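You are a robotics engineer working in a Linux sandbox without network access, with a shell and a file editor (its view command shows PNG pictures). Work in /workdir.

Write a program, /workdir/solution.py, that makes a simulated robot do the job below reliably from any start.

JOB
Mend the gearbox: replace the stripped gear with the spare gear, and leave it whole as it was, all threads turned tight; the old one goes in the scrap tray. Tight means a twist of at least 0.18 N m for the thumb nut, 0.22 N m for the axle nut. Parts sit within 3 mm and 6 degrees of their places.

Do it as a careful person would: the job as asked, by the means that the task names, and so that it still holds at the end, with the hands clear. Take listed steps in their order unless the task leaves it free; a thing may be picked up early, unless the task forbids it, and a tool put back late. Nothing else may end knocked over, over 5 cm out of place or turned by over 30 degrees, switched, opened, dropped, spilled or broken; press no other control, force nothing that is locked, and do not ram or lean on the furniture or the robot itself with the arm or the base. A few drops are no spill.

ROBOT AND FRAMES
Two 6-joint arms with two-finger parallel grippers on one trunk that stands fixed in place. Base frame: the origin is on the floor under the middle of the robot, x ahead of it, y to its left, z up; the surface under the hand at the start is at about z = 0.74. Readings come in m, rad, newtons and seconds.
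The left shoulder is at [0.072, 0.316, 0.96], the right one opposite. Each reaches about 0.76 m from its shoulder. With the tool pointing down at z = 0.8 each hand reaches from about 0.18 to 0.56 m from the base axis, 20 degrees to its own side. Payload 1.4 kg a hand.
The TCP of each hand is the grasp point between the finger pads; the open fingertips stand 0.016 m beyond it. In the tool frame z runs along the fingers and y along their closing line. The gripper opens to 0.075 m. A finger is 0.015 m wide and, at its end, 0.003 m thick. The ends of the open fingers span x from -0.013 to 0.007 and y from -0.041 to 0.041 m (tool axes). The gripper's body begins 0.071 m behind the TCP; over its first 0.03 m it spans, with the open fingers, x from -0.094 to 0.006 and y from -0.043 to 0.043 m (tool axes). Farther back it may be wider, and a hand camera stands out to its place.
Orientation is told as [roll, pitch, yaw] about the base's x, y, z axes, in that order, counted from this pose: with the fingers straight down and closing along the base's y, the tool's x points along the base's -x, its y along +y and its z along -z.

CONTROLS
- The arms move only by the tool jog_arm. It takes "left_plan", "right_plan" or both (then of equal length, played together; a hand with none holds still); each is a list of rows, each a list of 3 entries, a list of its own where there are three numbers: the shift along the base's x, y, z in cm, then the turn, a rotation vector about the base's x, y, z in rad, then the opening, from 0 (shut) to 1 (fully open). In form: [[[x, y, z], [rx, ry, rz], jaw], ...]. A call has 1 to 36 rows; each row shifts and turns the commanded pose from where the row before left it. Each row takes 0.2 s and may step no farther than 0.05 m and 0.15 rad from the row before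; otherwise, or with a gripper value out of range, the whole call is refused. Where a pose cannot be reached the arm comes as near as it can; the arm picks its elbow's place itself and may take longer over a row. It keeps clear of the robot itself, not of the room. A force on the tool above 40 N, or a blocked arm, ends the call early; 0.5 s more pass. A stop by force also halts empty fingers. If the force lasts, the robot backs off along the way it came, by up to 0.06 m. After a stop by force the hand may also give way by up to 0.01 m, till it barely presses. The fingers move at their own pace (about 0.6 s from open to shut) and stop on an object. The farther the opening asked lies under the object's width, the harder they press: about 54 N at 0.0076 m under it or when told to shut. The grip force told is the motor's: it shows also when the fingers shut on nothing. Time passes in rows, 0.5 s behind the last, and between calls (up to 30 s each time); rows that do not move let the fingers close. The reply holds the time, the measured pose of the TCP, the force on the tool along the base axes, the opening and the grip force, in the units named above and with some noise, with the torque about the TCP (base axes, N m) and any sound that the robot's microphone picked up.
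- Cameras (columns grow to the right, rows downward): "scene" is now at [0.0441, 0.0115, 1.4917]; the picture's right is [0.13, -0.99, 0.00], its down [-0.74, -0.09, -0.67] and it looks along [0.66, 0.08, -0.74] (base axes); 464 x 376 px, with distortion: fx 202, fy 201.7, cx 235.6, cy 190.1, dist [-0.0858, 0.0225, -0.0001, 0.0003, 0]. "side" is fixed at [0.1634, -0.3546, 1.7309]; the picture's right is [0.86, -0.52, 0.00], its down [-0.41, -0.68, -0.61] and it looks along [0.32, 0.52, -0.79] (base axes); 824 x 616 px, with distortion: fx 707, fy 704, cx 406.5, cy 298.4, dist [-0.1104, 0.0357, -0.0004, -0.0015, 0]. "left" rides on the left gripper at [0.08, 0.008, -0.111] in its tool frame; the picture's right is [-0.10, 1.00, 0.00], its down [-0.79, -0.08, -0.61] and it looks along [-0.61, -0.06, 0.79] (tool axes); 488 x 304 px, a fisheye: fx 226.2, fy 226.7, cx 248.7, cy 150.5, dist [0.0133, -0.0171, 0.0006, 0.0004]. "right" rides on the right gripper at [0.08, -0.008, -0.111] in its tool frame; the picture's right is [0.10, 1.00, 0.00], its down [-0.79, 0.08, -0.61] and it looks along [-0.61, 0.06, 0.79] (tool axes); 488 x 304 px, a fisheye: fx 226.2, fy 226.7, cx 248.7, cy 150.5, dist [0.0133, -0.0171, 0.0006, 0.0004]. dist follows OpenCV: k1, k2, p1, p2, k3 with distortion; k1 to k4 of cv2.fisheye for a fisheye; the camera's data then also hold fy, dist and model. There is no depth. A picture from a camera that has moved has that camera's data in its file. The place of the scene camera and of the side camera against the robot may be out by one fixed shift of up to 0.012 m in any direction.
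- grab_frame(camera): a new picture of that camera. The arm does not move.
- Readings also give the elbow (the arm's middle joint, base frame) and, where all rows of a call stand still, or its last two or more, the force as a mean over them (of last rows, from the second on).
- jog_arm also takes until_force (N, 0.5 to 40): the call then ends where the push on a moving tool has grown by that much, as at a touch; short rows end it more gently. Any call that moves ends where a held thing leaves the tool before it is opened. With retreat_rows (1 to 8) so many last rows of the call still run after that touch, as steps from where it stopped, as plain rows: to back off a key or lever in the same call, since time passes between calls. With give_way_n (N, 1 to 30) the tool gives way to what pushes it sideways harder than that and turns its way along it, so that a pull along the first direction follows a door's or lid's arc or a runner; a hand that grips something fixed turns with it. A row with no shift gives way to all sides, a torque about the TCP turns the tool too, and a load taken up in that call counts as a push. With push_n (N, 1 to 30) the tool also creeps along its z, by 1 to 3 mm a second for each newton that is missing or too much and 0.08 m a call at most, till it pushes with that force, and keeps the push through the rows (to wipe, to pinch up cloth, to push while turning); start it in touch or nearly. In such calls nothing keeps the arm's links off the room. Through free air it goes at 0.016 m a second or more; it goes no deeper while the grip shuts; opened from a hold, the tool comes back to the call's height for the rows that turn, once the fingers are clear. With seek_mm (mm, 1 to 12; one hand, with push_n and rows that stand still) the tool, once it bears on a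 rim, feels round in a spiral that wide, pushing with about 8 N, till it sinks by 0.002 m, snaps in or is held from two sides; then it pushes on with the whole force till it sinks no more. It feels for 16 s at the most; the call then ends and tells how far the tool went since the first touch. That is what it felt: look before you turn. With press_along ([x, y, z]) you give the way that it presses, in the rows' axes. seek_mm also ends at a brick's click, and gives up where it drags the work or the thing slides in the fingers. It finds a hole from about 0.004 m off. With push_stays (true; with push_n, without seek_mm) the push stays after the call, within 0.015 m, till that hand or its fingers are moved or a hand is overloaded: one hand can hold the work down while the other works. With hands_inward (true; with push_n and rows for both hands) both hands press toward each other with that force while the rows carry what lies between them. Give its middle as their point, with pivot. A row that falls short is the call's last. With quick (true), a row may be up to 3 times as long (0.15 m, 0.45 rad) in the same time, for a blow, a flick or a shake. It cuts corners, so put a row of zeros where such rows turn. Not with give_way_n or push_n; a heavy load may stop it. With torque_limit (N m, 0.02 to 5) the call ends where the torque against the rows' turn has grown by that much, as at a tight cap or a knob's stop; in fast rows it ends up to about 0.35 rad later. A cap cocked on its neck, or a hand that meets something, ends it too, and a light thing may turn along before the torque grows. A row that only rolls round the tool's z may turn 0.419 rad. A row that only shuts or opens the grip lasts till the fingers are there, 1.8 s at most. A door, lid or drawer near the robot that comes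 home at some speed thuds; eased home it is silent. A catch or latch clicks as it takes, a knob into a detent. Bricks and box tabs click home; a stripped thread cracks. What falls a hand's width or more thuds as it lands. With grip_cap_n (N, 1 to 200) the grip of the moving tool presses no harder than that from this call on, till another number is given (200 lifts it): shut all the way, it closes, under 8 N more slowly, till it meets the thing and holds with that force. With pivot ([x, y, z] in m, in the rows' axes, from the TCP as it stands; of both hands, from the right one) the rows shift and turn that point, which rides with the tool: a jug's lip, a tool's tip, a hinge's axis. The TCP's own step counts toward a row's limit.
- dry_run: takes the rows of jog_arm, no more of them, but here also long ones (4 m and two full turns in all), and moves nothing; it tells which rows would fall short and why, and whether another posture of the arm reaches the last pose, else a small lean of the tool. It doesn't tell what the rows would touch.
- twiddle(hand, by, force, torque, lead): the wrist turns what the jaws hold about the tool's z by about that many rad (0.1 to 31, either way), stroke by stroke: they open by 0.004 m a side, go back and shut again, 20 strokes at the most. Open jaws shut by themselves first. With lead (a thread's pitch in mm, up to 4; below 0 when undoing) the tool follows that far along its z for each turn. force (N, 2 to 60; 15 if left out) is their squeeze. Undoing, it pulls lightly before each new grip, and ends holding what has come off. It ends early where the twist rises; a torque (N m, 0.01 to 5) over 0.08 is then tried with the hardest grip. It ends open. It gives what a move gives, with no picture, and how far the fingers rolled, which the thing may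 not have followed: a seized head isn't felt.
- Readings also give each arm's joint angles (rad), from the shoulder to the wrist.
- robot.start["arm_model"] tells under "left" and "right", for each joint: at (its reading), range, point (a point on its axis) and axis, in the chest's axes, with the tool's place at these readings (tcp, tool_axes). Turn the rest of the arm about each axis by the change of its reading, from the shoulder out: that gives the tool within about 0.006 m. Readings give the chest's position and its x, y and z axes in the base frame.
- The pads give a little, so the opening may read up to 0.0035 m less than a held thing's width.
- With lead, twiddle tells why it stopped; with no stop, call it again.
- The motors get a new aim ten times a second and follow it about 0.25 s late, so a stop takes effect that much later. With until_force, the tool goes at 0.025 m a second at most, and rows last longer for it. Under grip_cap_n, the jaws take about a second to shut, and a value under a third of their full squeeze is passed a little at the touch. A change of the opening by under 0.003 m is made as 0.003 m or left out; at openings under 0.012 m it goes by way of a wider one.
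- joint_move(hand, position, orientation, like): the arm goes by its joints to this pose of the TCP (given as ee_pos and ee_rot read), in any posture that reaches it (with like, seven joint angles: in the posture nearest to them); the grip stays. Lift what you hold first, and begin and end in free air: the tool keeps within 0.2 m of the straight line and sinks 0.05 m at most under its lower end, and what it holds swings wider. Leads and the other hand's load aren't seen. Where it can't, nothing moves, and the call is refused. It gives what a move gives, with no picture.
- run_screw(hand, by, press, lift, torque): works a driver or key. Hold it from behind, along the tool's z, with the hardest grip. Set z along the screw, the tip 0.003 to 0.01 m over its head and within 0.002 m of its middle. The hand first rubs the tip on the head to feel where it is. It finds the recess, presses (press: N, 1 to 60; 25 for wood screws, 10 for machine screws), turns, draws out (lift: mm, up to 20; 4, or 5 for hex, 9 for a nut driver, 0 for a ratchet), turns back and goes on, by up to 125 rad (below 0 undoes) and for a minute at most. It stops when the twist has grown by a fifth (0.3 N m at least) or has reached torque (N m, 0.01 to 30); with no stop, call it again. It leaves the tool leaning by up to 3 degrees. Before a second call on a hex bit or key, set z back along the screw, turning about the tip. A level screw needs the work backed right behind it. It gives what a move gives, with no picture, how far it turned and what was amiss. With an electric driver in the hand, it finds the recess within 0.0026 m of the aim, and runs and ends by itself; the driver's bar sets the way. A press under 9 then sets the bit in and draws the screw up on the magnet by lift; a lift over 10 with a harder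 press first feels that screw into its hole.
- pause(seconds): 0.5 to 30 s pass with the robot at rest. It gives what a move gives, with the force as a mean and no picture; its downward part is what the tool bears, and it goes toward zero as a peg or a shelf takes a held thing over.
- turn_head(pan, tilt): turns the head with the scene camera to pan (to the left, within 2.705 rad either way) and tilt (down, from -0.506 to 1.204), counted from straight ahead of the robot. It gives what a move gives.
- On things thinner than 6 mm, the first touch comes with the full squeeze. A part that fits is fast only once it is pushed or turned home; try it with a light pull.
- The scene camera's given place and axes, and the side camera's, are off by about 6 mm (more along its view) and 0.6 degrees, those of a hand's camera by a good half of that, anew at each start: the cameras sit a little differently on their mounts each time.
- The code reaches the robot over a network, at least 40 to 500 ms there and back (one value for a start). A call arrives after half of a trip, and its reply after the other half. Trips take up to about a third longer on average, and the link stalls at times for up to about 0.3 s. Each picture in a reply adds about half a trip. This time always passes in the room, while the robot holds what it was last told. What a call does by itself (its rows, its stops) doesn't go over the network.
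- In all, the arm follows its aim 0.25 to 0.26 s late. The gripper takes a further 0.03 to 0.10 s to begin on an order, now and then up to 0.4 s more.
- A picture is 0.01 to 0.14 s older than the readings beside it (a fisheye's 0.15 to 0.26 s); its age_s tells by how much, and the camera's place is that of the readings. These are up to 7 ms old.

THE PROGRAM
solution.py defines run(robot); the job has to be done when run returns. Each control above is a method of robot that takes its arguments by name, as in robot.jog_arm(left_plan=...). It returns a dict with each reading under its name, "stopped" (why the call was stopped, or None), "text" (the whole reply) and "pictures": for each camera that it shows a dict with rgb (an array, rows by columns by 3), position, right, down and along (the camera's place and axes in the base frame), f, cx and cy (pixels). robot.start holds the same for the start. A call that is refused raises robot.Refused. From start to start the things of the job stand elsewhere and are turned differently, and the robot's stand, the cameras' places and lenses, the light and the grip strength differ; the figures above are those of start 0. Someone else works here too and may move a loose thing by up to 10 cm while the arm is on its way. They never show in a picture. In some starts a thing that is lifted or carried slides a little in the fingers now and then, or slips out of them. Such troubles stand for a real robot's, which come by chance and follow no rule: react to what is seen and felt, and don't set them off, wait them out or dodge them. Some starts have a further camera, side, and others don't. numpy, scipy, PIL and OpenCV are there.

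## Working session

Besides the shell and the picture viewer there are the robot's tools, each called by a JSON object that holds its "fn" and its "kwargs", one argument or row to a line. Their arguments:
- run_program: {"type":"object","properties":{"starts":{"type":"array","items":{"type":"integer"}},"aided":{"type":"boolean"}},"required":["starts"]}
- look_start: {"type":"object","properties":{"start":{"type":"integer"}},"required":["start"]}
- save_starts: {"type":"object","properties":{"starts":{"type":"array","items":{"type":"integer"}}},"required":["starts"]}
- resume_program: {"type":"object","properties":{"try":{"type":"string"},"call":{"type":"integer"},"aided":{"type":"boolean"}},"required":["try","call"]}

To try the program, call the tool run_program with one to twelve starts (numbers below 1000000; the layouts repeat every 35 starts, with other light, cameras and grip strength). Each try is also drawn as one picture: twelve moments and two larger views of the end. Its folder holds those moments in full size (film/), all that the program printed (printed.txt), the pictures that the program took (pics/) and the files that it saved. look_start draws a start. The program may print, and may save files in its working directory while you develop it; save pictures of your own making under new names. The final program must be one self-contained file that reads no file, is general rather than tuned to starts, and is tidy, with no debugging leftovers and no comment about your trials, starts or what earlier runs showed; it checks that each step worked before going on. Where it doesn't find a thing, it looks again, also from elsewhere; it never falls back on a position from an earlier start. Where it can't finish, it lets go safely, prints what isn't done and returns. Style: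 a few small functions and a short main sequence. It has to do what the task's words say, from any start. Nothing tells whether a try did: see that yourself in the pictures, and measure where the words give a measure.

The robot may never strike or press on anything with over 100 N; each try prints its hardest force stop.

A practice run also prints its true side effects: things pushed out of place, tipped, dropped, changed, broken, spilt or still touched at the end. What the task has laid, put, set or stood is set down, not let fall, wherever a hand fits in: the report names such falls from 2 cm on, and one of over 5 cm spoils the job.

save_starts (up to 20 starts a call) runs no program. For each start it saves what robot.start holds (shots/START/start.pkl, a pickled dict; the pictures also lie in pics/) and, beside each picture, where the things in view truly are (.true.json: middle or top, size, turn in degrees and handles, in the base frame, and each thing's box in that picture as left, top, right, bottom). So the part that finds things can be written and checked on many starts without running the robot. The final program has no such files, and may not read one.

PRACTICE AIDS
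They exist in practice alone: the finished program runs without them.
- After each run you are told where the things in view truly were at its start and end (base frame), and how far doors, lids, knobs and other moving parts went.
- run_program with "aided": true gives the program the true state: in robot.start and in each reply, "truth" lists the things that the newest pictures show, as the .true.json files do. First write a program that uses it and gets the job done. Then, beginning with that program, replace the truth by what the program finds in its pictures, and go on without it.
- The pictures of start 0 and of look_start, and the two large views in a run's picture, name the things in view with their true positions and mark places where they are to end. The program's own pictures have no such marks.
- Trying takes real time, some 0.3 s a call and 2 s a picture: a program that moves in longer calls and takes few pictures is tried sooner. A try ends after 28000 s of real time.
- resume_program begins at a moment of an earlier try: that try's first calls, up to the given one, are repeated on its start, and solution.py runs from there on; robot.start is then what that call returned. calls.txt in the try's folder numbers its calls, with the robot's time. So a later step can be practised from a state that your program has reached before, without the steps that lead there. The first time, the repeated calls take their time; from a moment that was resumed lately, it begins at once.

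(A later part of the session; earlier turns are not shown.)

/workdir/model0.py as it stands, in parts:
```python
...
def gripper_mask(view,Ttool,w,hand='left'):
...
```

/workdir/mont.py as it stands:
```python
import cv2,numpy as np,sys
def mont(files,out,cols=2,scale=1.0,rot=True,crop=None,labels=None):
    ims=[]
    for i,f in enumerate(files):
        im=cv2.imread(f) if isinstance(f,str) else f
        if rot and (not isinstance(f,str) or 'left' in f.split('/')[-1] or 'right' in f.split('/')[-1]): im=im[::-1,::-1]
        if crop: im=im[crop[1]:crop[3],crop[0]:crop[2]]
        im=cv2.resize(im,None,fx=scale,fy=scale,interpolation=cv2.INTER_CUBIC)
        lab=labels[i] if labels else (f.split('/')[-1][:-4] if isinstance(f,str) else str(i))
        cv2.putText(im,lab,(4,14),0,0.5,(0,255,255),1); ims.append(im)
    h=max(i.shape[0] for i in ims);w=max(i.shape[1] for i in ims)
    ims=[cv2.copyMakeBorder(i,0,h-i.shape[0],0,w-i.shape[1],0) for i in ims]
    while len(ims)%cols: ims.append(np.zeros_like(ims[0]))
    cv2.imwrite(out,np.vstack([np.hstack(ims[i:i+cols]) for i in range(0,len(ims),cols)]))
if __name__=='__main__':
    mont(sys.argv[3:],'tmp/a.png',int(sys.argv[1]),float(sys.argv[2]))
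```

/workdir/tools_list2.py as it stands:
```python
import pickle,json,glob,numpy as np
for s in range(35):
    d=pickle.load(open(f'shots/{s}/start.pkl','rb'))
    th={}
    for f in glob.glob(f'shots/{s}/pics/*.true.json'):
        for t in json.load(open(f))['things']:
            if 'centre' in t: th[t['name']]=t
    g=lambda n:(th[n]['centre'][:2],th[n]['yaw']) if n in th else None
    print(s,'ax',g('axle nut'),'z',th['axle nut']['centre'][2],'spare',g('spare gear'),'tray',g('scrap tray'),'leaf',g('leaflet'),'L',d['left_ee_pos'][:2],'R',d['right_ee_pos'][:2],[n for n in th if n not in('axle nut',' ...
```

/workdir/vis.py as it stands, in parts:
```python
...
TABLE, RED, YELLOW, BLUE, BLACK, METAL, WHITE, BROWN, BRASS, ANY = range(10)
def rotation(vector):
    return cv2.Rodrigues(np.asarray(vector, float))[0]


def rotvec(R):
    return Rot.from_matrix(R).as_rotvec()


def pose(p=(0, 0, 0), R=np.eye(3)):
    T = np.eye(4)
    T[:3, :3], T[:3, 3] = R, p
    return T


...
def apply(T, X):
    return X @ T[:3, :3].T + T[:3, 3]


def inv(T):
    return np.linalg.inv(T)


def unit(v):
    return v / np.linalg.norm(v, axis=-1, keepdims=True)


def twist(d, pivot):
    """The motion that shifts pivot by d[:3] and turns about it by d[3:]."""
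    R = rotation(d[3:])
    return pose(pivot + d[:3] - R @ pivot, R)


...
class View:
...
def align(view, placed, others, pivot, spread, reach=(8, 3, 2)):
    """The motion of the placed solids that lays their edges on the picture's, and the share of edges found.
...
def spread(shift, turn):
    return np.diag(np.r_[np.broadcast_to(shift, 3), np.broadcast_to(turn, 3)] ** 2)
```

View /workdir/tmp/a.png

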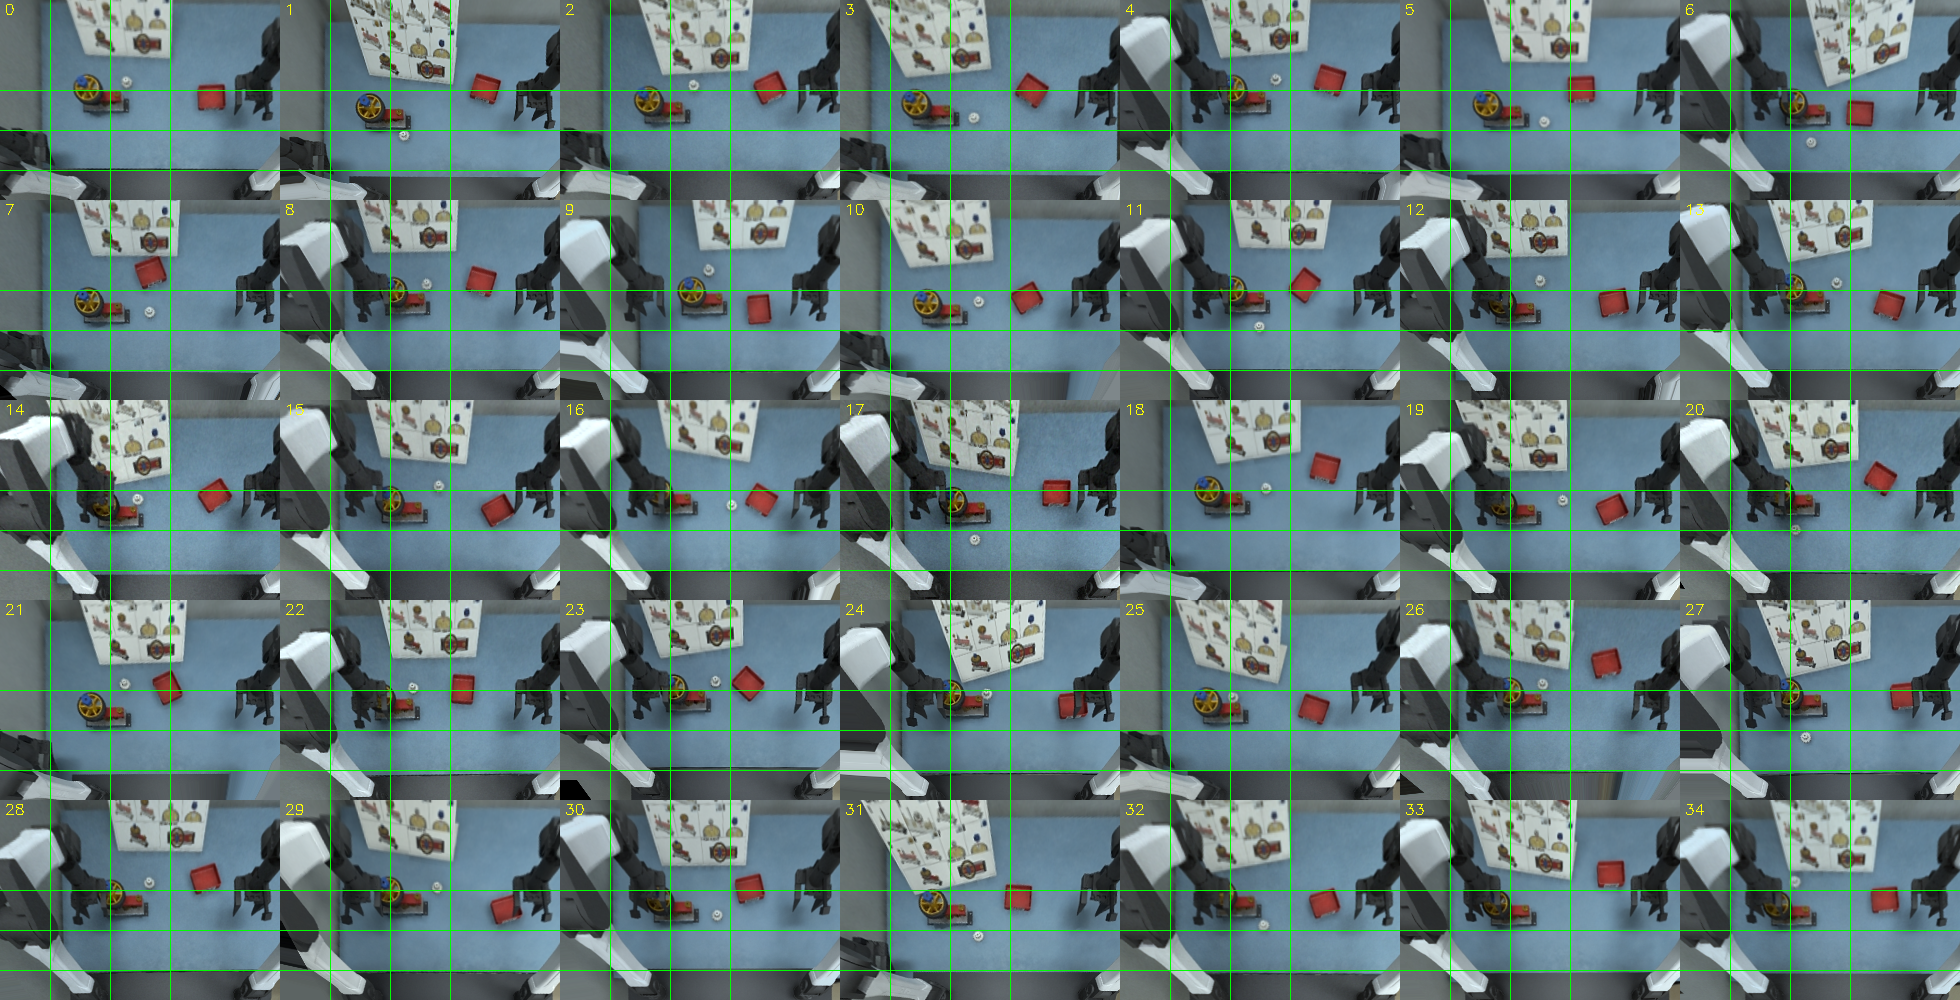

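```bash
cd /workdir
cat > arm.py <<'E'
from vis import *

DOWN = np.diag([-1., 1., -1.])
JOINTS = [0, 1, 3, 4, 5, 6]
MOUNTS = {'left': pose([.0805, .0078, -.1105], rotation([-.4966, -.5473, 1.6017])),
          'right': pose([.0806, -.0080, -.1115], rotation([-.5335, -.4835, 1.4155]))}


class Failed(Exception):
    """A step that could not be done."""


def hand_pose(p, yaw, lean=0.0):
    """The tool at p, turned by yaw, its fingers leaning away from the camera by lean."""
    return pose(p, rotation([0, 0, yaw]) @ rotation([0, -lean, 0]) @ DOWN)


def shifted(T, d):
    return pose(T[:3, 3] + d, T[:3, :3])


def difference(A, B):
    """Shift and turn that lead from pose B to pose A."""
    return np.r_[A[:3, 3] - B[:3, 3], rotvec(A[:3, :3] @ B[:3, :3].T)]


def moved(T, d):
    return pose(T[:3, 3] + d[:3], rotation(d[3:]) @ T[:3, :3])


class Chain:
    """Kinematics of one arm."""

    def __init__(self, start, side):
        m, chest = start['arm_model'][side], np.array(start['chest position'])
        self.zero, self.limits = np.array(m['at'])[JOINTS], np.array(m['range'])[JOINTS]
        self.points, self.axes = np.array(m['point'])[JOINTS] + chest, unit(np.array(m['axis'])[JOINTS])
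        self.tool = pose(m['tcp'] + chest, Rot.from_matrix(np.array(m['tool_axes']).T).as_matrix())

    def forward(self, q):
        """The tool's pose and the Jacobian."""
        T, points, axes = np.eye(4), [], []
        for point, axis, angle in zip(self.points, self.axes, q - self.zero):
            points.append(apply(T, point))
            axes.append(T[:3, :3] @ axis)
            T = T @ twist(np.r_[0, 0, 0, axis * angle], point)
        T, axes = T @ self.tool, np.array(axes)
        return T, np.vstack([np.cross(axes, T[:3, 3] - points).T, axes.T])

    def inverse(self, T, q, margin=0.0):
        """Joint angles near q that come closest to T, and how far they miss it."""
        weight = np.array([1, 1, 1, .1, .1, .1])
        low, high = self.limits[:, 0] + margin, self.limits[:, 1] - margin
        low[2] = max(low[2], 0.3)
        for _ in range(40):
            here, J = self.forward(q)
            error, J = difference(T, here) * weight, J * weight[:, None]
            step = np.linalg.solve(J.T @ J + 1e-6 * np.eye(6), J.T @ error)
            J[:, ((q <= low) & (step < 0)) | ((q >= high) & (step > 0))] = 0
            step = np.linalg.solve(J.T @ J + 1e-6 * np.eye(6), J.T @ error)
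            if np.abs(step).max() < 1e-5:
                break
            q = np.clip(q + step * min(1, 0.3 / np.abs(step).max()), low, high)
        return q, np.linalg.norm(error)


class Arm:
    """One arm. Poses are true ones: the readings, corrected by what its camera last showed."""

    def __init__(self, robot, side):
        self.robot, self.side, self.chain = robot, side, Chain(robot.start, side)
        self.mount, self.error = MOUNTS[side], np.zeros(6)
        self.lag = np.array([[7, 27, 20, 22, 16, 16]] * 2) / 1e3
        self.jaw = 1.0
        self.read(robot.start)
        self.aim = self.reading

    @property
    def tool(self):
        return moved(self.reading, self.error)

    def read(self, reply):
        self.reply = reply
        get = lambda name: np.array(reply[f'{self.side}_{name}'])
        self.width, self.force, self.torque = float(get('width')), get('wrist_force'), get('torque')
        read = pose(get('ee_pos'), Rot.from_euler('xyz', get('ee_rot')).as_matrix() @ DOWN)
        q = get('joint angles')[JOINTS]
        T, J = self.chain.forward(q)
        JW = J.T * [100, 100, 100, 1, 1, 1]
        self.q = q + np.linalg.solve(JW @ J + np.eye(6), JW @ difference(read, T))
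        self.reading = pose(read[:3, 3], self.chain.forward(self.q)[0][:3, :3])
        return reply

    def call(self, name, **arguments):
        return self.read(getattr(self.robot, name)(**arguments))

    def as_read(self, T):
        return pose(T[:3, 3] - self.error[:3], rotation(-self.error[3:]) @ T[:3, :3])

    def resync(self):
        """Put the command where the arm is, after a call that has moved it by its own rules."""
        self.aim = self.reading
        angles = Rot.from_matrix(self.aim[:3, :3] @ DOWN).as_euler('xyz')
        self.call('joint_move', hand=self.side, position=self.aim[:3, 3].tolist(), orientation=angles.tolist())

    def play(self, aims, **options):
        """Run through these commanded poses, one row each; True unless the call was stopped."""
        rows = []
        for T in aims:
            d = difference(T, self.aim)
            n = int(max(np.linalg.norm(d[:3]) / 0.045, np.linalg.norm(d[3:]) / 0.14)) + 1
            rows += [[(d[:3] * 100 / n).tolist(), (d[3:] / n).tolist(), self.jaw]] * n
            self.aim = T
        for i in range(0, len(rows), 36):
            reply = self.call('jog_arm', **{self.side + '_plan': rows[i:i + 36]}, **options)
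            if reply['stopped'] or 'out of reach' in reply['text']:
                return False
        return True

    def follow(self, path, rest=2, **options):
        """Run along joint angles, each joint led by as much as its friction makes it lag."""
        path = np.array([self.q] + list(path))
        ahead = path[np.minimum(np.arange(1, len(path)) + 1, len(path) - 1)] - path[:-1]
        way, aims = np.zeros(6), []
        for q, step in zip(path[1:], ahead):
            way = np.where(np.abs(step) > 1e-5, np.sign(step), way) * (np.ptp(path, axis=0) > 0.002)
            lead = q + way * np.where(way > 0, self.lag[0], self.lag[1])
            aims.append(self.chain.forward(np.clip(lead, *(self.chain.limits.T + [[0.003], [-0.003]])))[0])
        done = self.play(aims + aims[-1:] * rest, **options)
        return done

    def line(self, T, speed=0.03):
        """Joint angles along the straight way to T, slowing down at its end."""
        d = difference(self.as_read(T), self.reading)
        n = int(1.5 * max(np.linalg.norm(d[:3]) / speed, np.linalg.norm(d[3:]) / 0.12)) + 2
        path, q = [], self.q
        for s in np.linspace(0, 1, n + 1)[1:]:
            q, miss = self.chain.inverse(moved(self.reading, d * s * s * (3 - 2 * s)), q, 0.03)
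            path.append(q)
        return path, miss

    def go(self, T, speed=0.03, **options):
        path, miss = self.line(T, speed)
        if miss > 0.003:
            print('miss', miss)
        done = self.follow(path, **options)
        if not done:
            print('STOP', self.reply['stopped'])
            self.resync()
        return done

    def nudge(self, shift):
        """A small level shift of the TCP by the wrist alone, whose joints move finest."""
        step = np.zeros(6)
        step[3:5] = np.linalg.solve(self.chain.forward(self.q)[1][:2, 3:5], shift[:2])
        self.follow([self.q + step * s for s in (0.5, 1)])

    def grip(self, width, **options):
        self.jaw = float(np.clip(width / 0.075, 0, 1))
        self.play([self.aim] * 2, **options)
E
cat > parts.py <<'E'
from vis import *
S = Solid
SHAPES = {
    'base': [S(METAL, 0, -32.6, (37, 94), 760, 768, edges='t'),
             S(BLACK, 0, -131.7, (34.4, 15), 740, 742, edges='t'), S(BLACK, 0, 66.5, (34.4, 15), 740, 742, edges='t'),
             S(BLACK, 0, -121, (34.4, 5), 740, 760, edges=''), S(BLACK, 0, 56, (34.4, 5), 740, 760, edges=''),
             *[S(METAL, x, y, 3.6, 742, 743, edges='t') for x in (-22, 22) for y in (-136.4, 71.1)],
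             *[S(BRASS, 0, y, 6, 768, 804, edges='') for y in (-113, 47.7)], S(BRASS, 0, -83, 17, 772, 784, edges='')],
    'old gear': [S(BROWN, 0, 0, 27, 0, 12, edges=''), S(BROWN, 0, 0, 15, 12, 29, edges='')],
    'new gear': [S(WHITE, 0, 0, 27, 0, 12, edges=''), S(WHITE, 0, 0, 15, 12, 29, edges='')],
    'output gear': [S(BLACK, 0, 0, 32, 0, 12, edges=''), S(BLACK, 0, 0, 12, 12, 78, edges='')],
    'bridge': [S(RED, 0, -32.7, (21, 94.2), 0.5, 10)],
    'near nut': [S(BRASS, 0, 0, 13.1, 4.5, 15, bore=3.2, edges='tbsh')],
    'wheel': [S(BLACK, 0, 0, 59.9, 4.9, 20.2, bore=49), S(YELLOW, 0, 0, 49, 2, 24.3, bore=44.8, edges='th'),
              S(ANY, 0, 0, 44.8, 2, 19, edges=''), S(YELLOW, 0, 0, 17, 0, 36, edges='')],
    'spacer': [S(METAL, 0, 0, 14.5, 0, 9, edges='')],
    'axle nut': [S(BLUE, 0, 0, 18, 5.7, 18.7, bore=5, edges='tb', lobes=(5, 1.7), yaw=-0.314)],
}
SHAPES['far nut'] = SHAPES['near nut']
SEATS = {'old gear': (0, -.043, .772), 'output gear': (0, 0, .788), 'bridge': (0, 0, .804), 'near nut': (0, -.113, .814),
         'far nut': (0, .0477, .814), 'wheel': (0, 0, .836), 'spacer': (0, 0, .873), 'axle nut': (0, 0, .882)}
E
cat > devlog.py <<'E'
import pickle,time,numpy as np
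class Logged:
    """development wrapper: records every call"""
    def __init__(s,robot): s.r=robot;s.start=robot.start;s.Refused=robot.Refused;s.log=[];s.n=0
    def __getattr__(s,name):
        if name.startswith('__'): raise AttributeError(name)
        def f(**k):
            r=getattr(s.r,name)(**k);s.n+=1;s.log.append((s.n,name,k,{a:b for a,b in r.items() if a!='pictures'}));return r
        return f
def extra(r):
    return ' | '.join(l for l in r['text'].split('\n') if not l.startswith(('left_','right_','chest','head','time_s','left joints allow','right joints allow')))
E
cat > solution.py <<'E'
import sys,pickle;sys.path.insert(0,'/workdir')
from arm import *
from parts import *
from devlog import *
from model0 import gripper_mask
np.set_printoptions(precision=1,suppress=True,linewidth=200)
def run(robot):
    robot=Logged(robot);arm=Arm(robot,'left');views=[]
    Mn,E=pickle.load(open('/workdir/mounts.pkl','rb'));arm.mount=twist(E[(0,'left')],Mn['left'][:3,3])@Mn['left']
    G=pose([.507,.35,0]);W={n:G@pose(p) for n,p in SEATS.items()};W['base']=G
    placed=lambda names:[(s,W[n]@s.T) for n in names for s in SHAPES[n]]
    def look(reach=(8,3,2),tag=''):
        v=View(robot.grab_frame(camera='left')['pictures']['left']);v.T=arm.tool@arm.mount;gripper_mask(v,arm.tool,arm.width)
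        D,q,H=align(v,placed(W),[],arm.tool[:3,3],spread(.004,.02),reach);v.T=inv(D)@v.T
        arm.error=difference(v.T@inv(arm.mount),arm.reading);print('look',tag,round(q,2),arm.error*1e3);views.append((tag,v.pic,v.T,arm.tool,arm.width,dict(W)))
    def show(tag):
        print(robot.n,tag,'t',arm.reply['time_s'],'tool',difference(arm.tool,hand_pose([.507,.35,0],1.57))*1e3,'aim',difference(arm.aim,arm.reading)*1e3,'F',arm.force,arm.torque*1e3,'w',arm.width*1e3,arm.reply['left_gripper_force'],arm.reply['stopped'],extra(arm.reply))
    try:
        arm.play([shifted(arm.aim,[0,0,.08])]);arm.resync();show('resync')
        arm.go(hand_pose([.44,.3,.96],0));look((20,10,5,3));look()
        arm.go(hand_pose([.507,.33,.94],1.57));show('go');look()
        T=hand_pose([.507,.35,.925],1.57)
        arm.go(T);show('go');look();arm.go(T);show('go')
        arm.grip(.055)
        T=hand_pose([.507,.351,.899],1.57)
        arm.go(T,.006);show('down');look()
        for i in range(3): arm.nudge(T[:3,3]-arm.tool[:3,3]);show('nudge')
        look()
        arm.resync();show('resync')
        arm.grip(0,grip_cap_n=20);show('grip');look(tag='grip')
        for i in range(6):
            arm.call('twiddle',hand='left',by=-6.0,force=30,torque=0.6,lead=-1.5);show('twiddle');look(tag='tw')
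            if 'off' in extra(arm.reply): break
        print(arm.reply['text'])
    finally:
        pickle.dump((robot.log,views),open('log.pkl','wb'))
E
```

```text
(no output)
```

{"fn": "run_program", "kwargs": {
  "starts": [0],
  "aided": true
}}

```text
start 0: the program ran to its end; ended at 300 s after 32 calls; force stops 0; side effects: drive wheel is still touched; picture: runs/006_start0/film.png
truly, at the start (base frame, m): spare gear middle [0.614, 0.213, 0.754], turned -5.0 degrees; output gear middle [0.507, 0.35, 0.827], turned -90.0 degrees; drive wheel middle [0.507, 0.35, 0.854], turned -90.0 degrees; bearing bridge middle [0.507, 0.317, 0.809], turned -90.0 degrees; spacer middle [0.507, 0.35, 0.877], turned -90.0 degrees; thumb nut middle [0.507, 0.398, 0.821], turned -90.0 degrees; thumb nut middle [0.507, 0.237, 0.821], turned -90.0 degrees; axle nut middle [0.507, 0.35, 0.891], turned -90.0 degrees; stripped gear middle [0.507, 0.307, 0.786], turned -90.0 degrees; scrap tray top [0.54, -0.203, 0.744], turned -88.0 degrees; scrap tray middle [0.54, -0.203, 0.754], turned -88.0 degrees
truly, at the end (base frame, m): spare gear middle [0.614, 0.213, 0.754], turned -5.0 degrees; output gear middle [0.507, 0.35, 0.827], turned -86.0 degrees; drive wheel middle [0.507, 0.35, 0.854], turned -81.0 degrees; bearing bridge middle [0.507, 0.317, 0.809], turned -90.0 degrees; spacer middle [0.507, 0.35, 0.877], turned -89.0 degrees; thumb nut middle [0.507, 0.398, 0.821], turned -90.0 degrees; thumb nut middle [0.507, 0.237, 0.821], turned -90.0 degrees; axle nut middle [0.507, 0.35, 0.891], turned -76.0 degrees; stripped gear middle [0.507, 0.307, 0.787], turned -93.0 degrees; scrap tray top [0.54, -0.203, 0.744], turned -88.0 degrees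; scrap tray middle [0.54, -0.203, 0.754], turned -88.0 degrees; leaflet middle [0.844, 0.204, 0.873], turned -92.0 degrees
.9 879.4  28.9  -8.3 450.7] aim [  -1.7    5.3   13.3  -24.4   -3.  -454.4] F [1.6 1.3 1.5] [  0.  20. -30.] w 37.3 54.2 the arm has no room for the strokes fingers rolled: -0.262 | strokes: 3 | stopped: the arm has no room for the strokes
look tw 0.84 [ -2.3  -0.5   1.2  20.1 -19.4 -24.1]
25 twiddle t 212.2 tool [  0.9  -4.8 875.4  58.7 -24.  447.2] aim [  -1.3    6.6   18.   -60.     6.8 -452. ] F [ 0.3  0.5 -0.3] [ 50. -10. -10.] w 75.0 0.0 the twist at the wrist rose to the torque asked for fingers rolled: -0.052 | strokes: 3 | stopped: the twist at the wrist rose to the torque asked for
look tw 0.78 [ -1.4  -1.2   1.4  26.3 -15.  -24.4]
27 twiddle t 247.1 tool [  0.9  -1.5 871.7  85.1  25.7 154.8] aim [  -0.4    2.6   21.9  -74.3  -34.5 -158.9] F [3.2 0.5 2.1] [ -30.   70. -100.] w 38.0 25.7 the arm has no room for the strokes fingers rolled: -0.175 | strokes: 3 | stopped: the arm has no room for the strokes
look tw 0.84 [ -2.   -1.3   0.3  16.9 -11.8 -24.3]
29 twiddle t 281.6 tool [  0.3  -0.4 870.   98.2  -7.5  77.9] aim [ -0.4   1.4  22.5 -96.4   3.3 -82.5] F [2.8 0.  1.3] [-10.  70. -80.] w 37.699999999999996 25.7 the arm has no room for the strokes fingers rolled: -0.052 | strokes: 3 | stopped: the arm has no room for the strokes
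look tw 0.84 [ -2.4  -2.3   0.6  18.4  -9.7 -13.7]
31 twiddle t 299.2 tool [ -0.9  -2.3 866.7 108.  -40.3 200.9] aim [   0.4    2.3   26.1 -106.5   36.7 -195.4] F [-3.7 -0.4 -2.6] [  50. -120.  -60.] w 39.1 30.8 the grip shut on nothing fingers rolled: 0.0 | strokes: 0 | stopped: the grip shut on nothing
look tw 0.83 [ -2.   -1.6   1.3  24.6 -15.2 -21.7]
time_s: 299.2
left_ee_pos: [0.5085, 0.35, 0.8661]
left_ee_rot: [-0.039, -0.087, 1.787]
left_wrist_force: [-3.7, -0.4, -2.6]
left_mean force: [-3.02, -0.91, -2.6]
left_torque: [0.05, -0.12, -0.06]
left_width: 0.0391
left_gripper_force: 30.8
left_joint angles: [-0.176, 0.714, 0.0, 1.295, 1.098, 1.66, 1.607]
left_elbow: [0.2501, 0.3339, 1.1588]
right_ee_pos: [0.3987, -0.3048, 0.8827]
right_ee_rot: [-0.007, -0.014, 0.009]
right_wrist_force: [-1.0, -0.6, -0.1]
right_mean force: [-0.14, 0.07, 0.06]
right_torque: [0.05, -0.01, -0.02]
right_width: 0.075
right_gripper_force: 0.1
right_joint angles: [-0.009, 0.463, 0.0, 1.641, 1.023, 1.578, -0.017]
right_elbow: [0.1982, -0.3009, 1.1962]
chest position: [0.0002, -0.0, 0.96]
chest axes: [[1.0, 0.0, 0.0], [0.0, 1.0, 0.0], [0.0, 0.0, 1.0]]
head pan, tilt: [0.127, 0.836]
fingers rolled: 0.0
strokes: 0
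stopped: the grip shut on nothing
```

```bash
cd /workdir; head -32 runs/006_start0/printed.txt | cut -c1-330; ls runs/006_start0/pics/*left.png | sed -n '6,11p' | xargs python3 mont.py 3 1.3
```

```text
2 resync t 2.0 tool [ -316.2   174.6   954.6   -28.6    -4.4 -1551.2] aim [  3.5   4.7  -0.7  20.4 -16.3   1.4] F [-0.1  0.3  0.3] [-80.  60. -10.] w 75.0 0.0 None 
look  0.84 [  0.9   1.3   1.1  19.5 -30.9 -16.8]
look  0.84 [  0.7   1.4   1.1  19.3 -31.1 -18.3]
6 go t 13.2 tool [ -1.7 -20.3 935.4  -6.9  13.8   1.4] aim [  3.    0.9 -11.2 -12.    8.8  22.4] F [-1.   0.2  0.3] [ 20.  30. -40.] w 75.0 0.1 None 
look  0.86 [ -2.1  -0.6   1.1  25.5 -12.9 -23.6]
8 go t 15.4 tool [ -2.2  -1.  925.   -5.2   6.7  -0.7] aim [  2.5   1.8  -4.3 -10.  -12.5  -7.9] F [1.5 0.5 0.5] [10. 60. 20.] w 75.0 0.1 None 
look  0.84 [ -1.6  -0.6   0.5  26.3 -11.  -20.4]
10 go t 17.3 tool [ -1.5  -0.9 924.4  -0.2   7.9  -2.1] aim [  5.4   4.6  -0.3  20.6 -26.2 -13.9] F [-1.1 -0.7 -0.1] [-60.  60.   0.] w 75.0 0.2 None 
12 down t 21.4 tool [ -2.8  -0.3 893.3  -7.1  11.8   1.7] aim [  1.4   1.5 -10.1 -13.8   9.1   6.1] F [ 0.6 -1.3 -0.2] [ 10.  50. -20.] w 55.0 0.0 None 
look  0.83 [ -1.8  -0.9   0.9  26.9 -11.1 -21.9]
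14 nudge t 23.4 tool [ -0.3   0.9 893.5   4.4   0.9  -2.1] aim [  4.8   3.9  -1.2  17.8 -19.5   1.9] F [ 0.   0.2 -0.1] [-40.  60. -20.] w 55.0 0.2 None 
15 nudge t 24.9 tool [ -0.8  -0.  893.7   2.7   3.   -2.7] aim [ 0.8  1.  -0.2  2.4 -3.2  0.7] F [-0.8  0.5 -0.5] [ 0. 20.  0.] w 55.0 0.0 None 
16 nudge t 26.4 tool [  0.1   1.4 893.1  12.7  -0.1  -3.2] aim [  4.5   3.4  -0.6  16.1 -18.1   0.3] F [1.3 0.3 0.6] [-50.  50.  20.] w 55.0 0.1 None 
look  0.84 [ -1.9  -0.1   0.6  22.2 -10.8 -18.4]
18 resync t 27.8 tool [  0.3   2.  892.8   6.   -1.   -0.6] aim [-0.3  0.2  0.   2.   1.2  0.8] F [-0.2 -0.3  0. ] [10. 10. 20.] w 55.0 0.0 None 
19 grip t 30.1 tool [ -0.5   1.9 892.7   5.7   2.4  -0.6] aim [ 0.5  0.3  0.1  2.4 -2.2  0.8] F [-0.8  0.  -0.8] [-10. 210.  10.] w 38.199999999999996 15.9 None 
look grip 0.86 [ -1.6   0.4   0.6  24.2 -12.5 -18.1]
21 twiddle t 61.5 tool [  -1.4   -0.2  885.2   28.5   17.5 -126.8] aim [  1.7   2.9   7.6 -16.6 -16.9 128. ] F [-3.5 -2.1 -0.9] [10.  0. 30.] w 58.0 0.1 the twist at the wrist rose to the torque asked for fingers rolled: -0.262 | strokes: 2 | stopped: the twist at the wrist rose to the torque asked for
look tw 0.8 [ -0.5  -0.9   0.5  24.4 -13.2 -22.5]
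23 twiddle t 132.2 tool [  3.1  -3.9 879.4  28.9  -8.3 450.7] aim [  -1.7    5.3   13.3  -24.4   -3.  -454.4] F [1.6 1.3 1.5] [  0.  20. -30.] w 37.3 54.2 the arm has no room for the strokes fingers rolled: -0.262 | strokes: 3 | stopped: the arm has no room for the strokes
look tw 0.84 [ -2.3  -0.5   1.2  20.1 -19.4 -24.1]
25 twiddle t 212.2 tool [  0.9  -4.8 875.4  58.7 -24.  447.2] aim [  -1.3    6.6   18.   -60.     6.8 -452. ] F [ 0.3  0.5 -0.3] [ 50. -10. -10.] w 75.0 0.0 the twist at the wrist rose to the torque asked for fingers rolled: -0.052 | strokes: 3 | stopped: the twist at the wrist rose to the torque asked for
look tw 0.78 [ -1.4  -1.2   1.4  26.3 -15.  -24.4]
27 twiddle t 247.1 tool [  0.9  -1.5 871.7  85.1  25.7 154.8] aim [  -0.4    2.6   21.9  -74.3  -34.5 -158.9] F [3.2 0.5 2.1] [ -30.   70. -100.] w 38.0 25.7 the arm has no room for the strokes fingers rolled: -0.175 | strokes: 3 | stopped: the arm has no room for the strokes
look tw 0.84 [ -2.   -1.3   0.3  16.9 -11.8 -24.3]
29 twiddle t 281.6 tool [  0.3  -0.4 870.   98.2  -7.5  77.9] aim [ -0.4   1.4  22.5 -96.4   3.3 -82.5] F [2.8 0.  1.3] [-10.  70. -80.] w 37.699999999999996 25.7 the arm has no room for the strokes fingers rolled: -0.052 | strokes: 3 | stopped: the arm has no room for the strokes
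look tw 0.84 [ -2.4  -2.3   0.6  18.4  -9.7 -13.7]
31 twiddle t 299.2 tool [ -0.9  -2.3 866.7 108.  -40.3 200.9] aim [   0.4    2.3   26.1 -106.5   36.7 -195.4] F [-3.7 -0.4 -2.6] [  50. -120.  -60.] w 39.1 30.8 the grip shut on nothing fingers rolled: 0.0 | strokes: 0 | stopped: the grip shut on nothing
look tw 0.83 [ -2.   -1.6   1.3  24.6 -15.2 -21.7]
time_s: 299.2
left_ee_pos: [0.5085, 0.35, 0.8661]
left_ee_rot: [-0.039, -0.087, 1.787]
```

View /workdir/tmp/a.png

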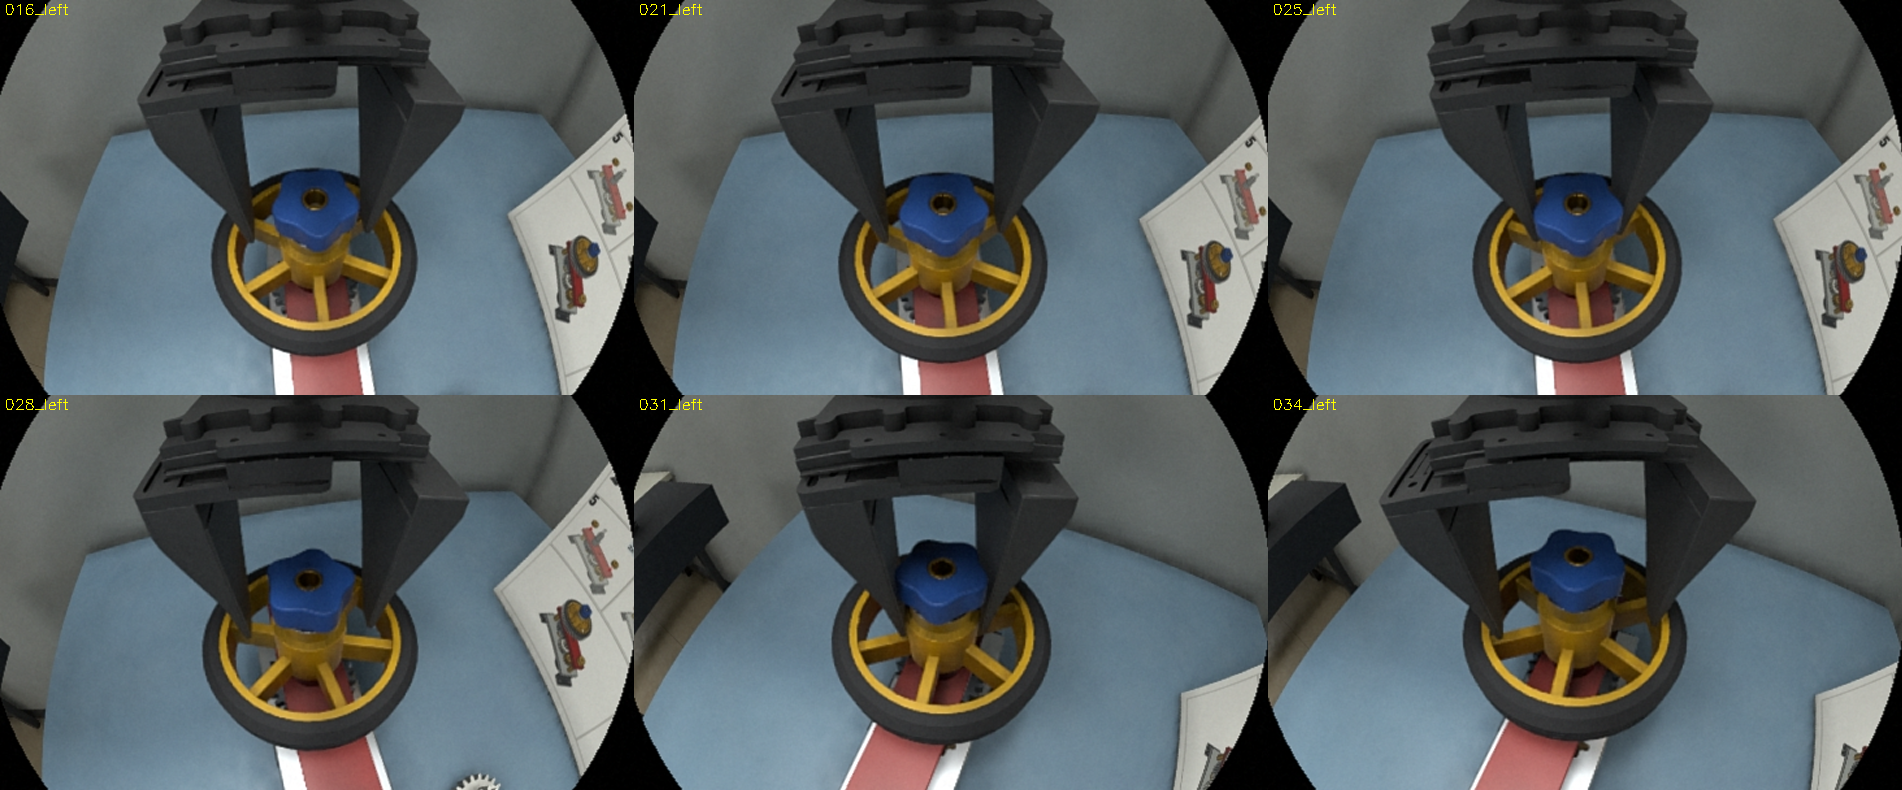

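```bash
cd /workdir
cat > solution.py <<'E'
import sys,pickle;sys.path.insert(0,'/workdir')
from arm import *
def run(robot):
    arm=Arm(robot,'left');log=[];rng=np.random.default_rng(1)
    arm.play([shifted(arm.aim,[0,0,.08])]);arm.resync()
    arm.go(hand_pose([.40,.25,.96],0));arm.go(hand_pose([.40,.12,.96],1.57));arm.go(hand_pose([.49,.10,.86],1.57))
    home=arm.q.copy();b=np.array([7,28,20,22,17,14])/1e3
    F=lambda q:arm.chain.forward(q)[0]
    for rep in range(16):
      for mode in ('a','b','c','d','e','f'):
        q0=arm.q.copy();d=rng.normal(size=3)*0.006
        q=arm.chain.inverse(shifted(F(home),d),home)[0]
        alt=np.array([1,1,-1,1,1,1])
        if mode=='a': qs=[q+alt*b*a*(-1)**i for i,a in enumerate(np.linspace(2.0,0.9,12))]
        if mode=='b': qs=[q+alt*b*a*(-1)**(i//2) for i,a in enumerate(np.linspace(1.5,0.7,16))]
        if mode=='c': qs=[q+alt*b*a*(-1)**i for i,a in enumerate(np.linspace(3.0,1.0,16))]
        if mode=='d': qs=[q+b*a*(-1)**i for i,a in enumerate(np.linspace(2.4,1.0,16))]
        if mode=='e': qs=[q+b*a*(-1)**(i//2) for i,a in enumerate(np.linspace(1.8,0.7,24))]
        if mode=='f':
            arm.go(F(q),0.004);log.append((mode,q0,q,arm.q.copy(),arm.chain.inverse(arm.aim,q)[0]));arm.play([F(arm.q)]);continue
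        n=0
        for x in qs+[q]:
            pass
        rows=[]
        for x in qs+[q]:
            T=F(x);dd=difference(T,arm.aim);arm.aim=T;rows.append([(dd[:3]*100).tolist(),dd[3:].tolist(),1.0])
        big=max(np.linalg.norm(r[0]) for r in rows)>4.9 or max(np.linalg.norm(r[1]) for r in rows)>0.149
        t=arm.reply['time_s']
        try: arm.call('jog_arm',left_plan=rows,quick=bool(big))
        except robot.Refused as e: print(mode,'refused',e);arm.resync();continue
        if rep==0 or arm.reply['stopped']: print(mode,big,len(rows),arm.reply['time_s']-t,arm.reply['stopped'])
        log.append((mode,q0,q,arm.q.copy(),q))
    np.set_printoptions(precision=1,suppress=True,linewidth=200)
    for mode in 'abcdef':
        L=[l for l in log if l[0]==mode]
        if not L: continue
        e=np.array([l[3]-l[2] for l in L])*1e3;p=np.array([difference(F(l[3]),F(l[2]))[:3] for l in L])*1e3
        print(mode,'mean',e.mean(0),'sd',e.std(0),'pos',p.mean(0),p.std(0))
    pickle.dump(log,open('log.pkl','wb'))
E
```

```text
(no output)
```

{"fn": "run_program", "kwargs": {
  "starts": [3],
  "aided": true
}}

```text
start 3: the program ran to its end; ended at 413 s after 117 calls; force stops 0; side effects: none; picture: runs/007_start3/film.png
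truly, at the start (base frame, m): spare gear middle [0.459, 0.18, 0.754], turned -82.0 degrees; output gear middle [0.457, 0.4, 0.827], turned -90.0 degrees; drive wheel middle [0.457, 0.4, 0.854], turned -90.0 degrees; bearing bridge middle [0.457, 0.367, 0.809], turned -90.0 degrees; spacer middle [0.457, 0.4, 0.877], turned -90.0 degrees; thumb nut middle [0.457, 0.448, 0.821], turned -90.0 degrees; thumb nut middle [0.457, 0.287, 0.821], turned -90.0 degrees; axle nut middle [0.457, 0.4, 0.891], turned -90.0 degrees; stripped gear middle [0.457, 0.357, 0.786], turned -90.0 degrees; scrap tray top [0.589, -0.101, 0.744], turned -124.0 degrees; scrap tray middle [0.589, -0.101, 0.754], turned -124.0 degrees
truly, at the end (base frame, m): spare gear middle [0.459, 0.18, 0.754], turned -82.0 degrees; output gear middle [0.457, 0.4, 0.827], turned -90.0 degrees; drive wheel middle [0.457, 0.4, 0.854], turned -90.0 degrees; bearing bridge middle [0.457, 0.367, 0.809], turned -90.0 degrees; spacer middle [0.457, 0.4, 0.877], turned -90.0 degrees; thumb nut middle [0.457, 0.448, 0.821], turned -90.0 degrees; thumb nut middle [0.457, 0.287, 0.821], turned -90.0 degrees; axle nut middle [0.457, 0.4, 0.891], turned -90.0 degrees; stripped gear middle [0.457, 0.357, 0.786], turned -90.0 degrees; scrap tray top [0.589, -0.101, 0.744], turned -124.0 degrees; scrap tray middle [0.589, -0.101, 0.754], turned -124.0 degrees; leaflet middle [0.777, 0.316, 0.873], turned -84.0 degrees
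a False 13 3.299999999999999 None
b False 17 4.100000000000001 None
c True 17 4.100000000000001 None
d True 17 4.199999999999999 None
e True 25 5.699999999999999 None
a mean [-3.5  5.3 20.3 -9.4  5.2 -5.8] sd [ 4.  12.  15.5 10.8  2.7  3.7] pos [-3.2  3.7 -7.7] [2.  2.2 4.1]
b mean [ -2.7   1.5  20.9 -10.8   3.9  -3.5] sd [ 2.1  5.8 15.9 11.   2.5  1.6] pos [-2.7  3.  -6.1] [1.1 1.6 2.9]
c mean [ -2.3   4.1  23.6 -11.1   6.1  -4.5] sd [ 2.1  5.3 15.5 10.4  2.3  2.1] pos [-3.8  3.6 -8.1] [1.5 1.5 2.5]
d mean [ -2.5  -4.5  22.8 -11.6   7.3  -3.7] sd [ 2.   6.7 14.5  9.   2.5  1.5] pos [-2.3  3.4 -4.1] [1.8 1.4 2.9]
e mean [ -3.3   1.6  20.  -11.1   4.2  -3.8] sd [ 1.7  6.2 16.6 11.   2.6  1.7] pos [-2.4  3.2 -6. ] [1.5 1.5 2.2]
f mean [-1.7  4.5 15.  -5.7  3.1 -4.9] sd [ 2.8  9.2 18.  12.1  1.9  3.5] pos [-3.   2.4 -6. ] [2.1 1.5 3.1]
```

```bash
cd /workdir; python3 -c "
import pickle,numpy as np
from arm import *
np.set_printoptions(precision=1,suppress=True,linewidth=200)
log=pickle.load(open('runs/007_start3/log.pkl','rb'));c=Chain(pickle.load(open('shots/3/start.pkl','rb')),'left')
for l in log[:14]+log[-8:]: print(l[0],'q',l[2]*1e3,'err',(l[3]-l[2])*1e3,difference(c.forward(l[3])[0],c.forward(l[2])[0])*1e3)
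"
```

```text
a q [ 339.7  797.6 1181.8 1161.5 1571.2 1908.5] err [ 6.8 12.6  1.2 -2.5 -0.1  2.4] [-2.2 -2.6 -6.   3.7 10.7 -4.5]
b q [ 346.   754.4 1254.3 1132.1 1571.2 1914.8] err [ 0.8 -2.4  4.5 -0.1  1.6 -0.2] [-1.1  0.3 -0.2  2.2  1.4 -1. ]
c q [ 346.6  776.9 1217.2 1146.7 1571.2 1915.4] err [ 0.3  1.  12.  -3.4  4.4 -2.9] [-2.5  1.5 -3.7  7.4  7.5 -3.2]
d q [ 349.7  802.7 1167.5 1170.6 1571.2 1918.5] err [-0.6 -5.8 10.4 -2.8  4.9 -3.5] [-1.4  1.6 -0.3  5.3  0.1 -2.9]
e q [ 356.7  783.1 1226.7 1130.9 1571.2 1925.5] err [-1.3  7.4 12.6  0.7  1.9 -2.7] [-4.1  2.5 -6.6  9.  18.7 -1.5]
f q [ 348.2  814.5 1166.8 1159.4 1571.2 1917. ] err [ 1.3  4.9 -9.4 10.1  2.  -8.8] [ -0.8  -0.1   0.    3.7   4.6 -10.1]
a q [ 358.1  780.3 1219.8 1140.7 1571.2 1926.9] err [-2.5 16.6  9.2  3.2  2.4 -5. ] [-4.4  3.2 -9.9 12.3 26.3 -2.5]
b q [ 336.5  774.  1206.7 1160.1 1571.2 1905.3] err [ 1.1  2.5  5.2  0.5  2.  -2.3] [-1.9  0.4 -2.6  4.6  7.1 -3.4]
c q [ 387.8  749.7 1277.6 1113.6 1571.2 1956.5] err [-1.7 12.2  1.8  3.2  2.9 -4.9] [-2.1  2.1 -6.   9.2 14.9 -3.2]
d q [ 350.6  783.9 1208.4 1148.5 1571.2 1919.4] err [-2.5  0.4 14.4 -8.1  2.9 -1.8] [-1.5  2.3 -3.9  5.   5.3  0.7]
e q [ 355.4  868.1 1073.1 1199.6 1571.2 1924.2] err [ 0.3 12.8 -8.5  4.3  1.9 -1.2] [-0.1  0.2 -3.9  4.8  7.4 -1.5]
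f q [ 334.5  843.9 1091.5 1205.3 1571.2 1903.3] err [ 2.  17.2 -2.7  1.2  1.8 -4.5] [-1.7 -0.2 -7.3  6.9 14.3 -6.5]
a q [ 374.   799.9 1181.5 1159.4 1571.2 1942.7] err [-3.  21.4  5.3  1.3  7.  -9.1] [ -3.1   3.9 -11.3  16.6  23.6  -6.2]
b q [ 365.9  816.  1173.7 1151.1 1571.2 1934.7] err [ 0.3  6.4  6.2 -1.3  1.4 -2.5] [-2.1  0.9 -4.6  5.4 10.2 -2.8]
e q [ 367.8  812.1 1163.4 1165.3 1571.2 1936.6] err [ -4.6 -12.4  50.8 -30.9   8.5  -6.4] [-4.3  5.4 -7.6 10.6  4.  -1.8]
f q [ 340.5  792.9 1220.  1127.8 1571.2 1909.3] err [ -0.1  -5.7  55.7 -32.1   6.6  -8.4] [ -7.7   3.8 -11.7  12.2  14.7  -8.4]
a q [ 350.1  792.9 1257.7 1090.2 1571.2 1918.9] err [ -4.7  -5.8  50.2 -23.3   9.7  -9.6] [ -7.5   6.6 -10.4  16.2  16.6  -5. ]
b q [ 346.2  893.6 1035.2 1212.  1571.2 1915. ] err [ -2.3 -11.   55.9 -35.8   8.   -3.5] [-4.5  4.2 -9.4 10.7  5.9 -1.2]
c q [ 348.   829.8 1175.6 1135.4 1571.2 1916.8] err [ -3.4  -5.6  46.4 -28.5  10.1  -5.9] [-4.8  5.1 -9.5 13.6  8.2 -2.5]
d q [ 338.   808.4 1181.5 1150.9 1571.2 1906.8] err [  1.  -13.2  40.6 -26.6  10.4  -3.3] [-3.5  2.5 -4.7 10.1 -2.7 -4.3]
e q [ 346.6  790.9 1223.5 1126.4 1571.2 1915.4] err [ -3.8  -5.5  41.2 -23.4   8.1  -3.9] [-4.6  4.9 -8.3 11.8  8.9 -0.1]
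f q [ 346.9  810.7 1182.8 1147.3 1571.2 1915.7] err [ -1.  -11.2  42.  -21.6   5.7  -1.6] [-5.   3.3 -5.9  8.5  6.8 -0.6]
```

```bash
cd /workdir
cat > solution.py <<'E'
import sys,pickle;sys.path.insert(0,'/workdir')
from arm import *
def run(robot):
    arm=Arm(robot,'left');log=[];rng=np.random.default_rng(1)
    arm.play([shifted(arm.aim,[0,0,.08])]);arm.resync()
    arm.go(hand_pose([.40,.25,.96],0));arm.go(hand_pose([.40,.12,.96],1.57));arm.go(hand_pose([.49,.10,.88],1.57))
    home=arm.q.copy();b=np.array([7,27,20,22,16,14])/1e3
    F=lambda q:arm.chain.forward(q)[0]
    for rep in range(30):
      for mode,js,size in (('j2',[1],(.002,.02)),('j3',[2],(.002,.025)),('wrist',[3,4],(.001,.012)),('all',range(6),(.01,.05))):
        qa=arm.q.copy();arm.resync()
        q0=arm.q.copy();sg=np.where(rng.random(6)<0.5+np.clip((home-q0)/0.06,-.5,.5),1,-1)*np.isin(range(6),js)
        d=sg*rng.uniform(*size,6)
        qs=[q0+sg*b+d*s for s in (0,.4,.7,.9,1,1,1,1)]
        arm.play([F(q) for q in qs])
        log.append((mode,q0,d,arm.q.copy(),qs[-1],qa,arm.force,arm.torque))
    pickle.dump(log,open('log.pkl','wb'))
E
cat > t7.py <<'E'
import pickle,numpy as np,sys
np.set_printoptions(precision=1,suppress=True,linewidth=200)
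for f in sys.argv[1:]:
  log=pickle.load(open(f+'/log.pkl','rb'));print(f)
  for mode in('j2','j3','wrist','all'):
    L=[(l,log[i+1]) for i,l in enumerate(log[:-1]) if l[0]==mode]
    d=np.array([l[2] for l,_ in L])*1e3;m=np.array([l[3]-l[1] for l,_ in L])*1e3;lag=np.array([l[4]-l[3] for l,_ in L])*1e3;back=np.array([n[1]-l[3] for l,n in L])*1e3
    print(mode,'others sd',(m*(d==0)).std(0))
    for j in range(6):
        if not d[:,j].any():continue
        print('  j',j+1,*[f'{s:+d}: lag {lag[d[:,j]*s>0,j].mean():.1f} sd {lag[d[:,j]*s>0,j].std():.1f} back {back[d[:,j]*s>0,j].mean():.1f};' for s in(1,-1)])
        if mode!='all' and f==sys.argv[1]:o=np.argsort(d[:,j]);print('      ',' '.join(f'{a:.0f}:{b:.1f}' for a,b in zip(d[o,j],m[o,j])))
E
```

```text
(no output)
```

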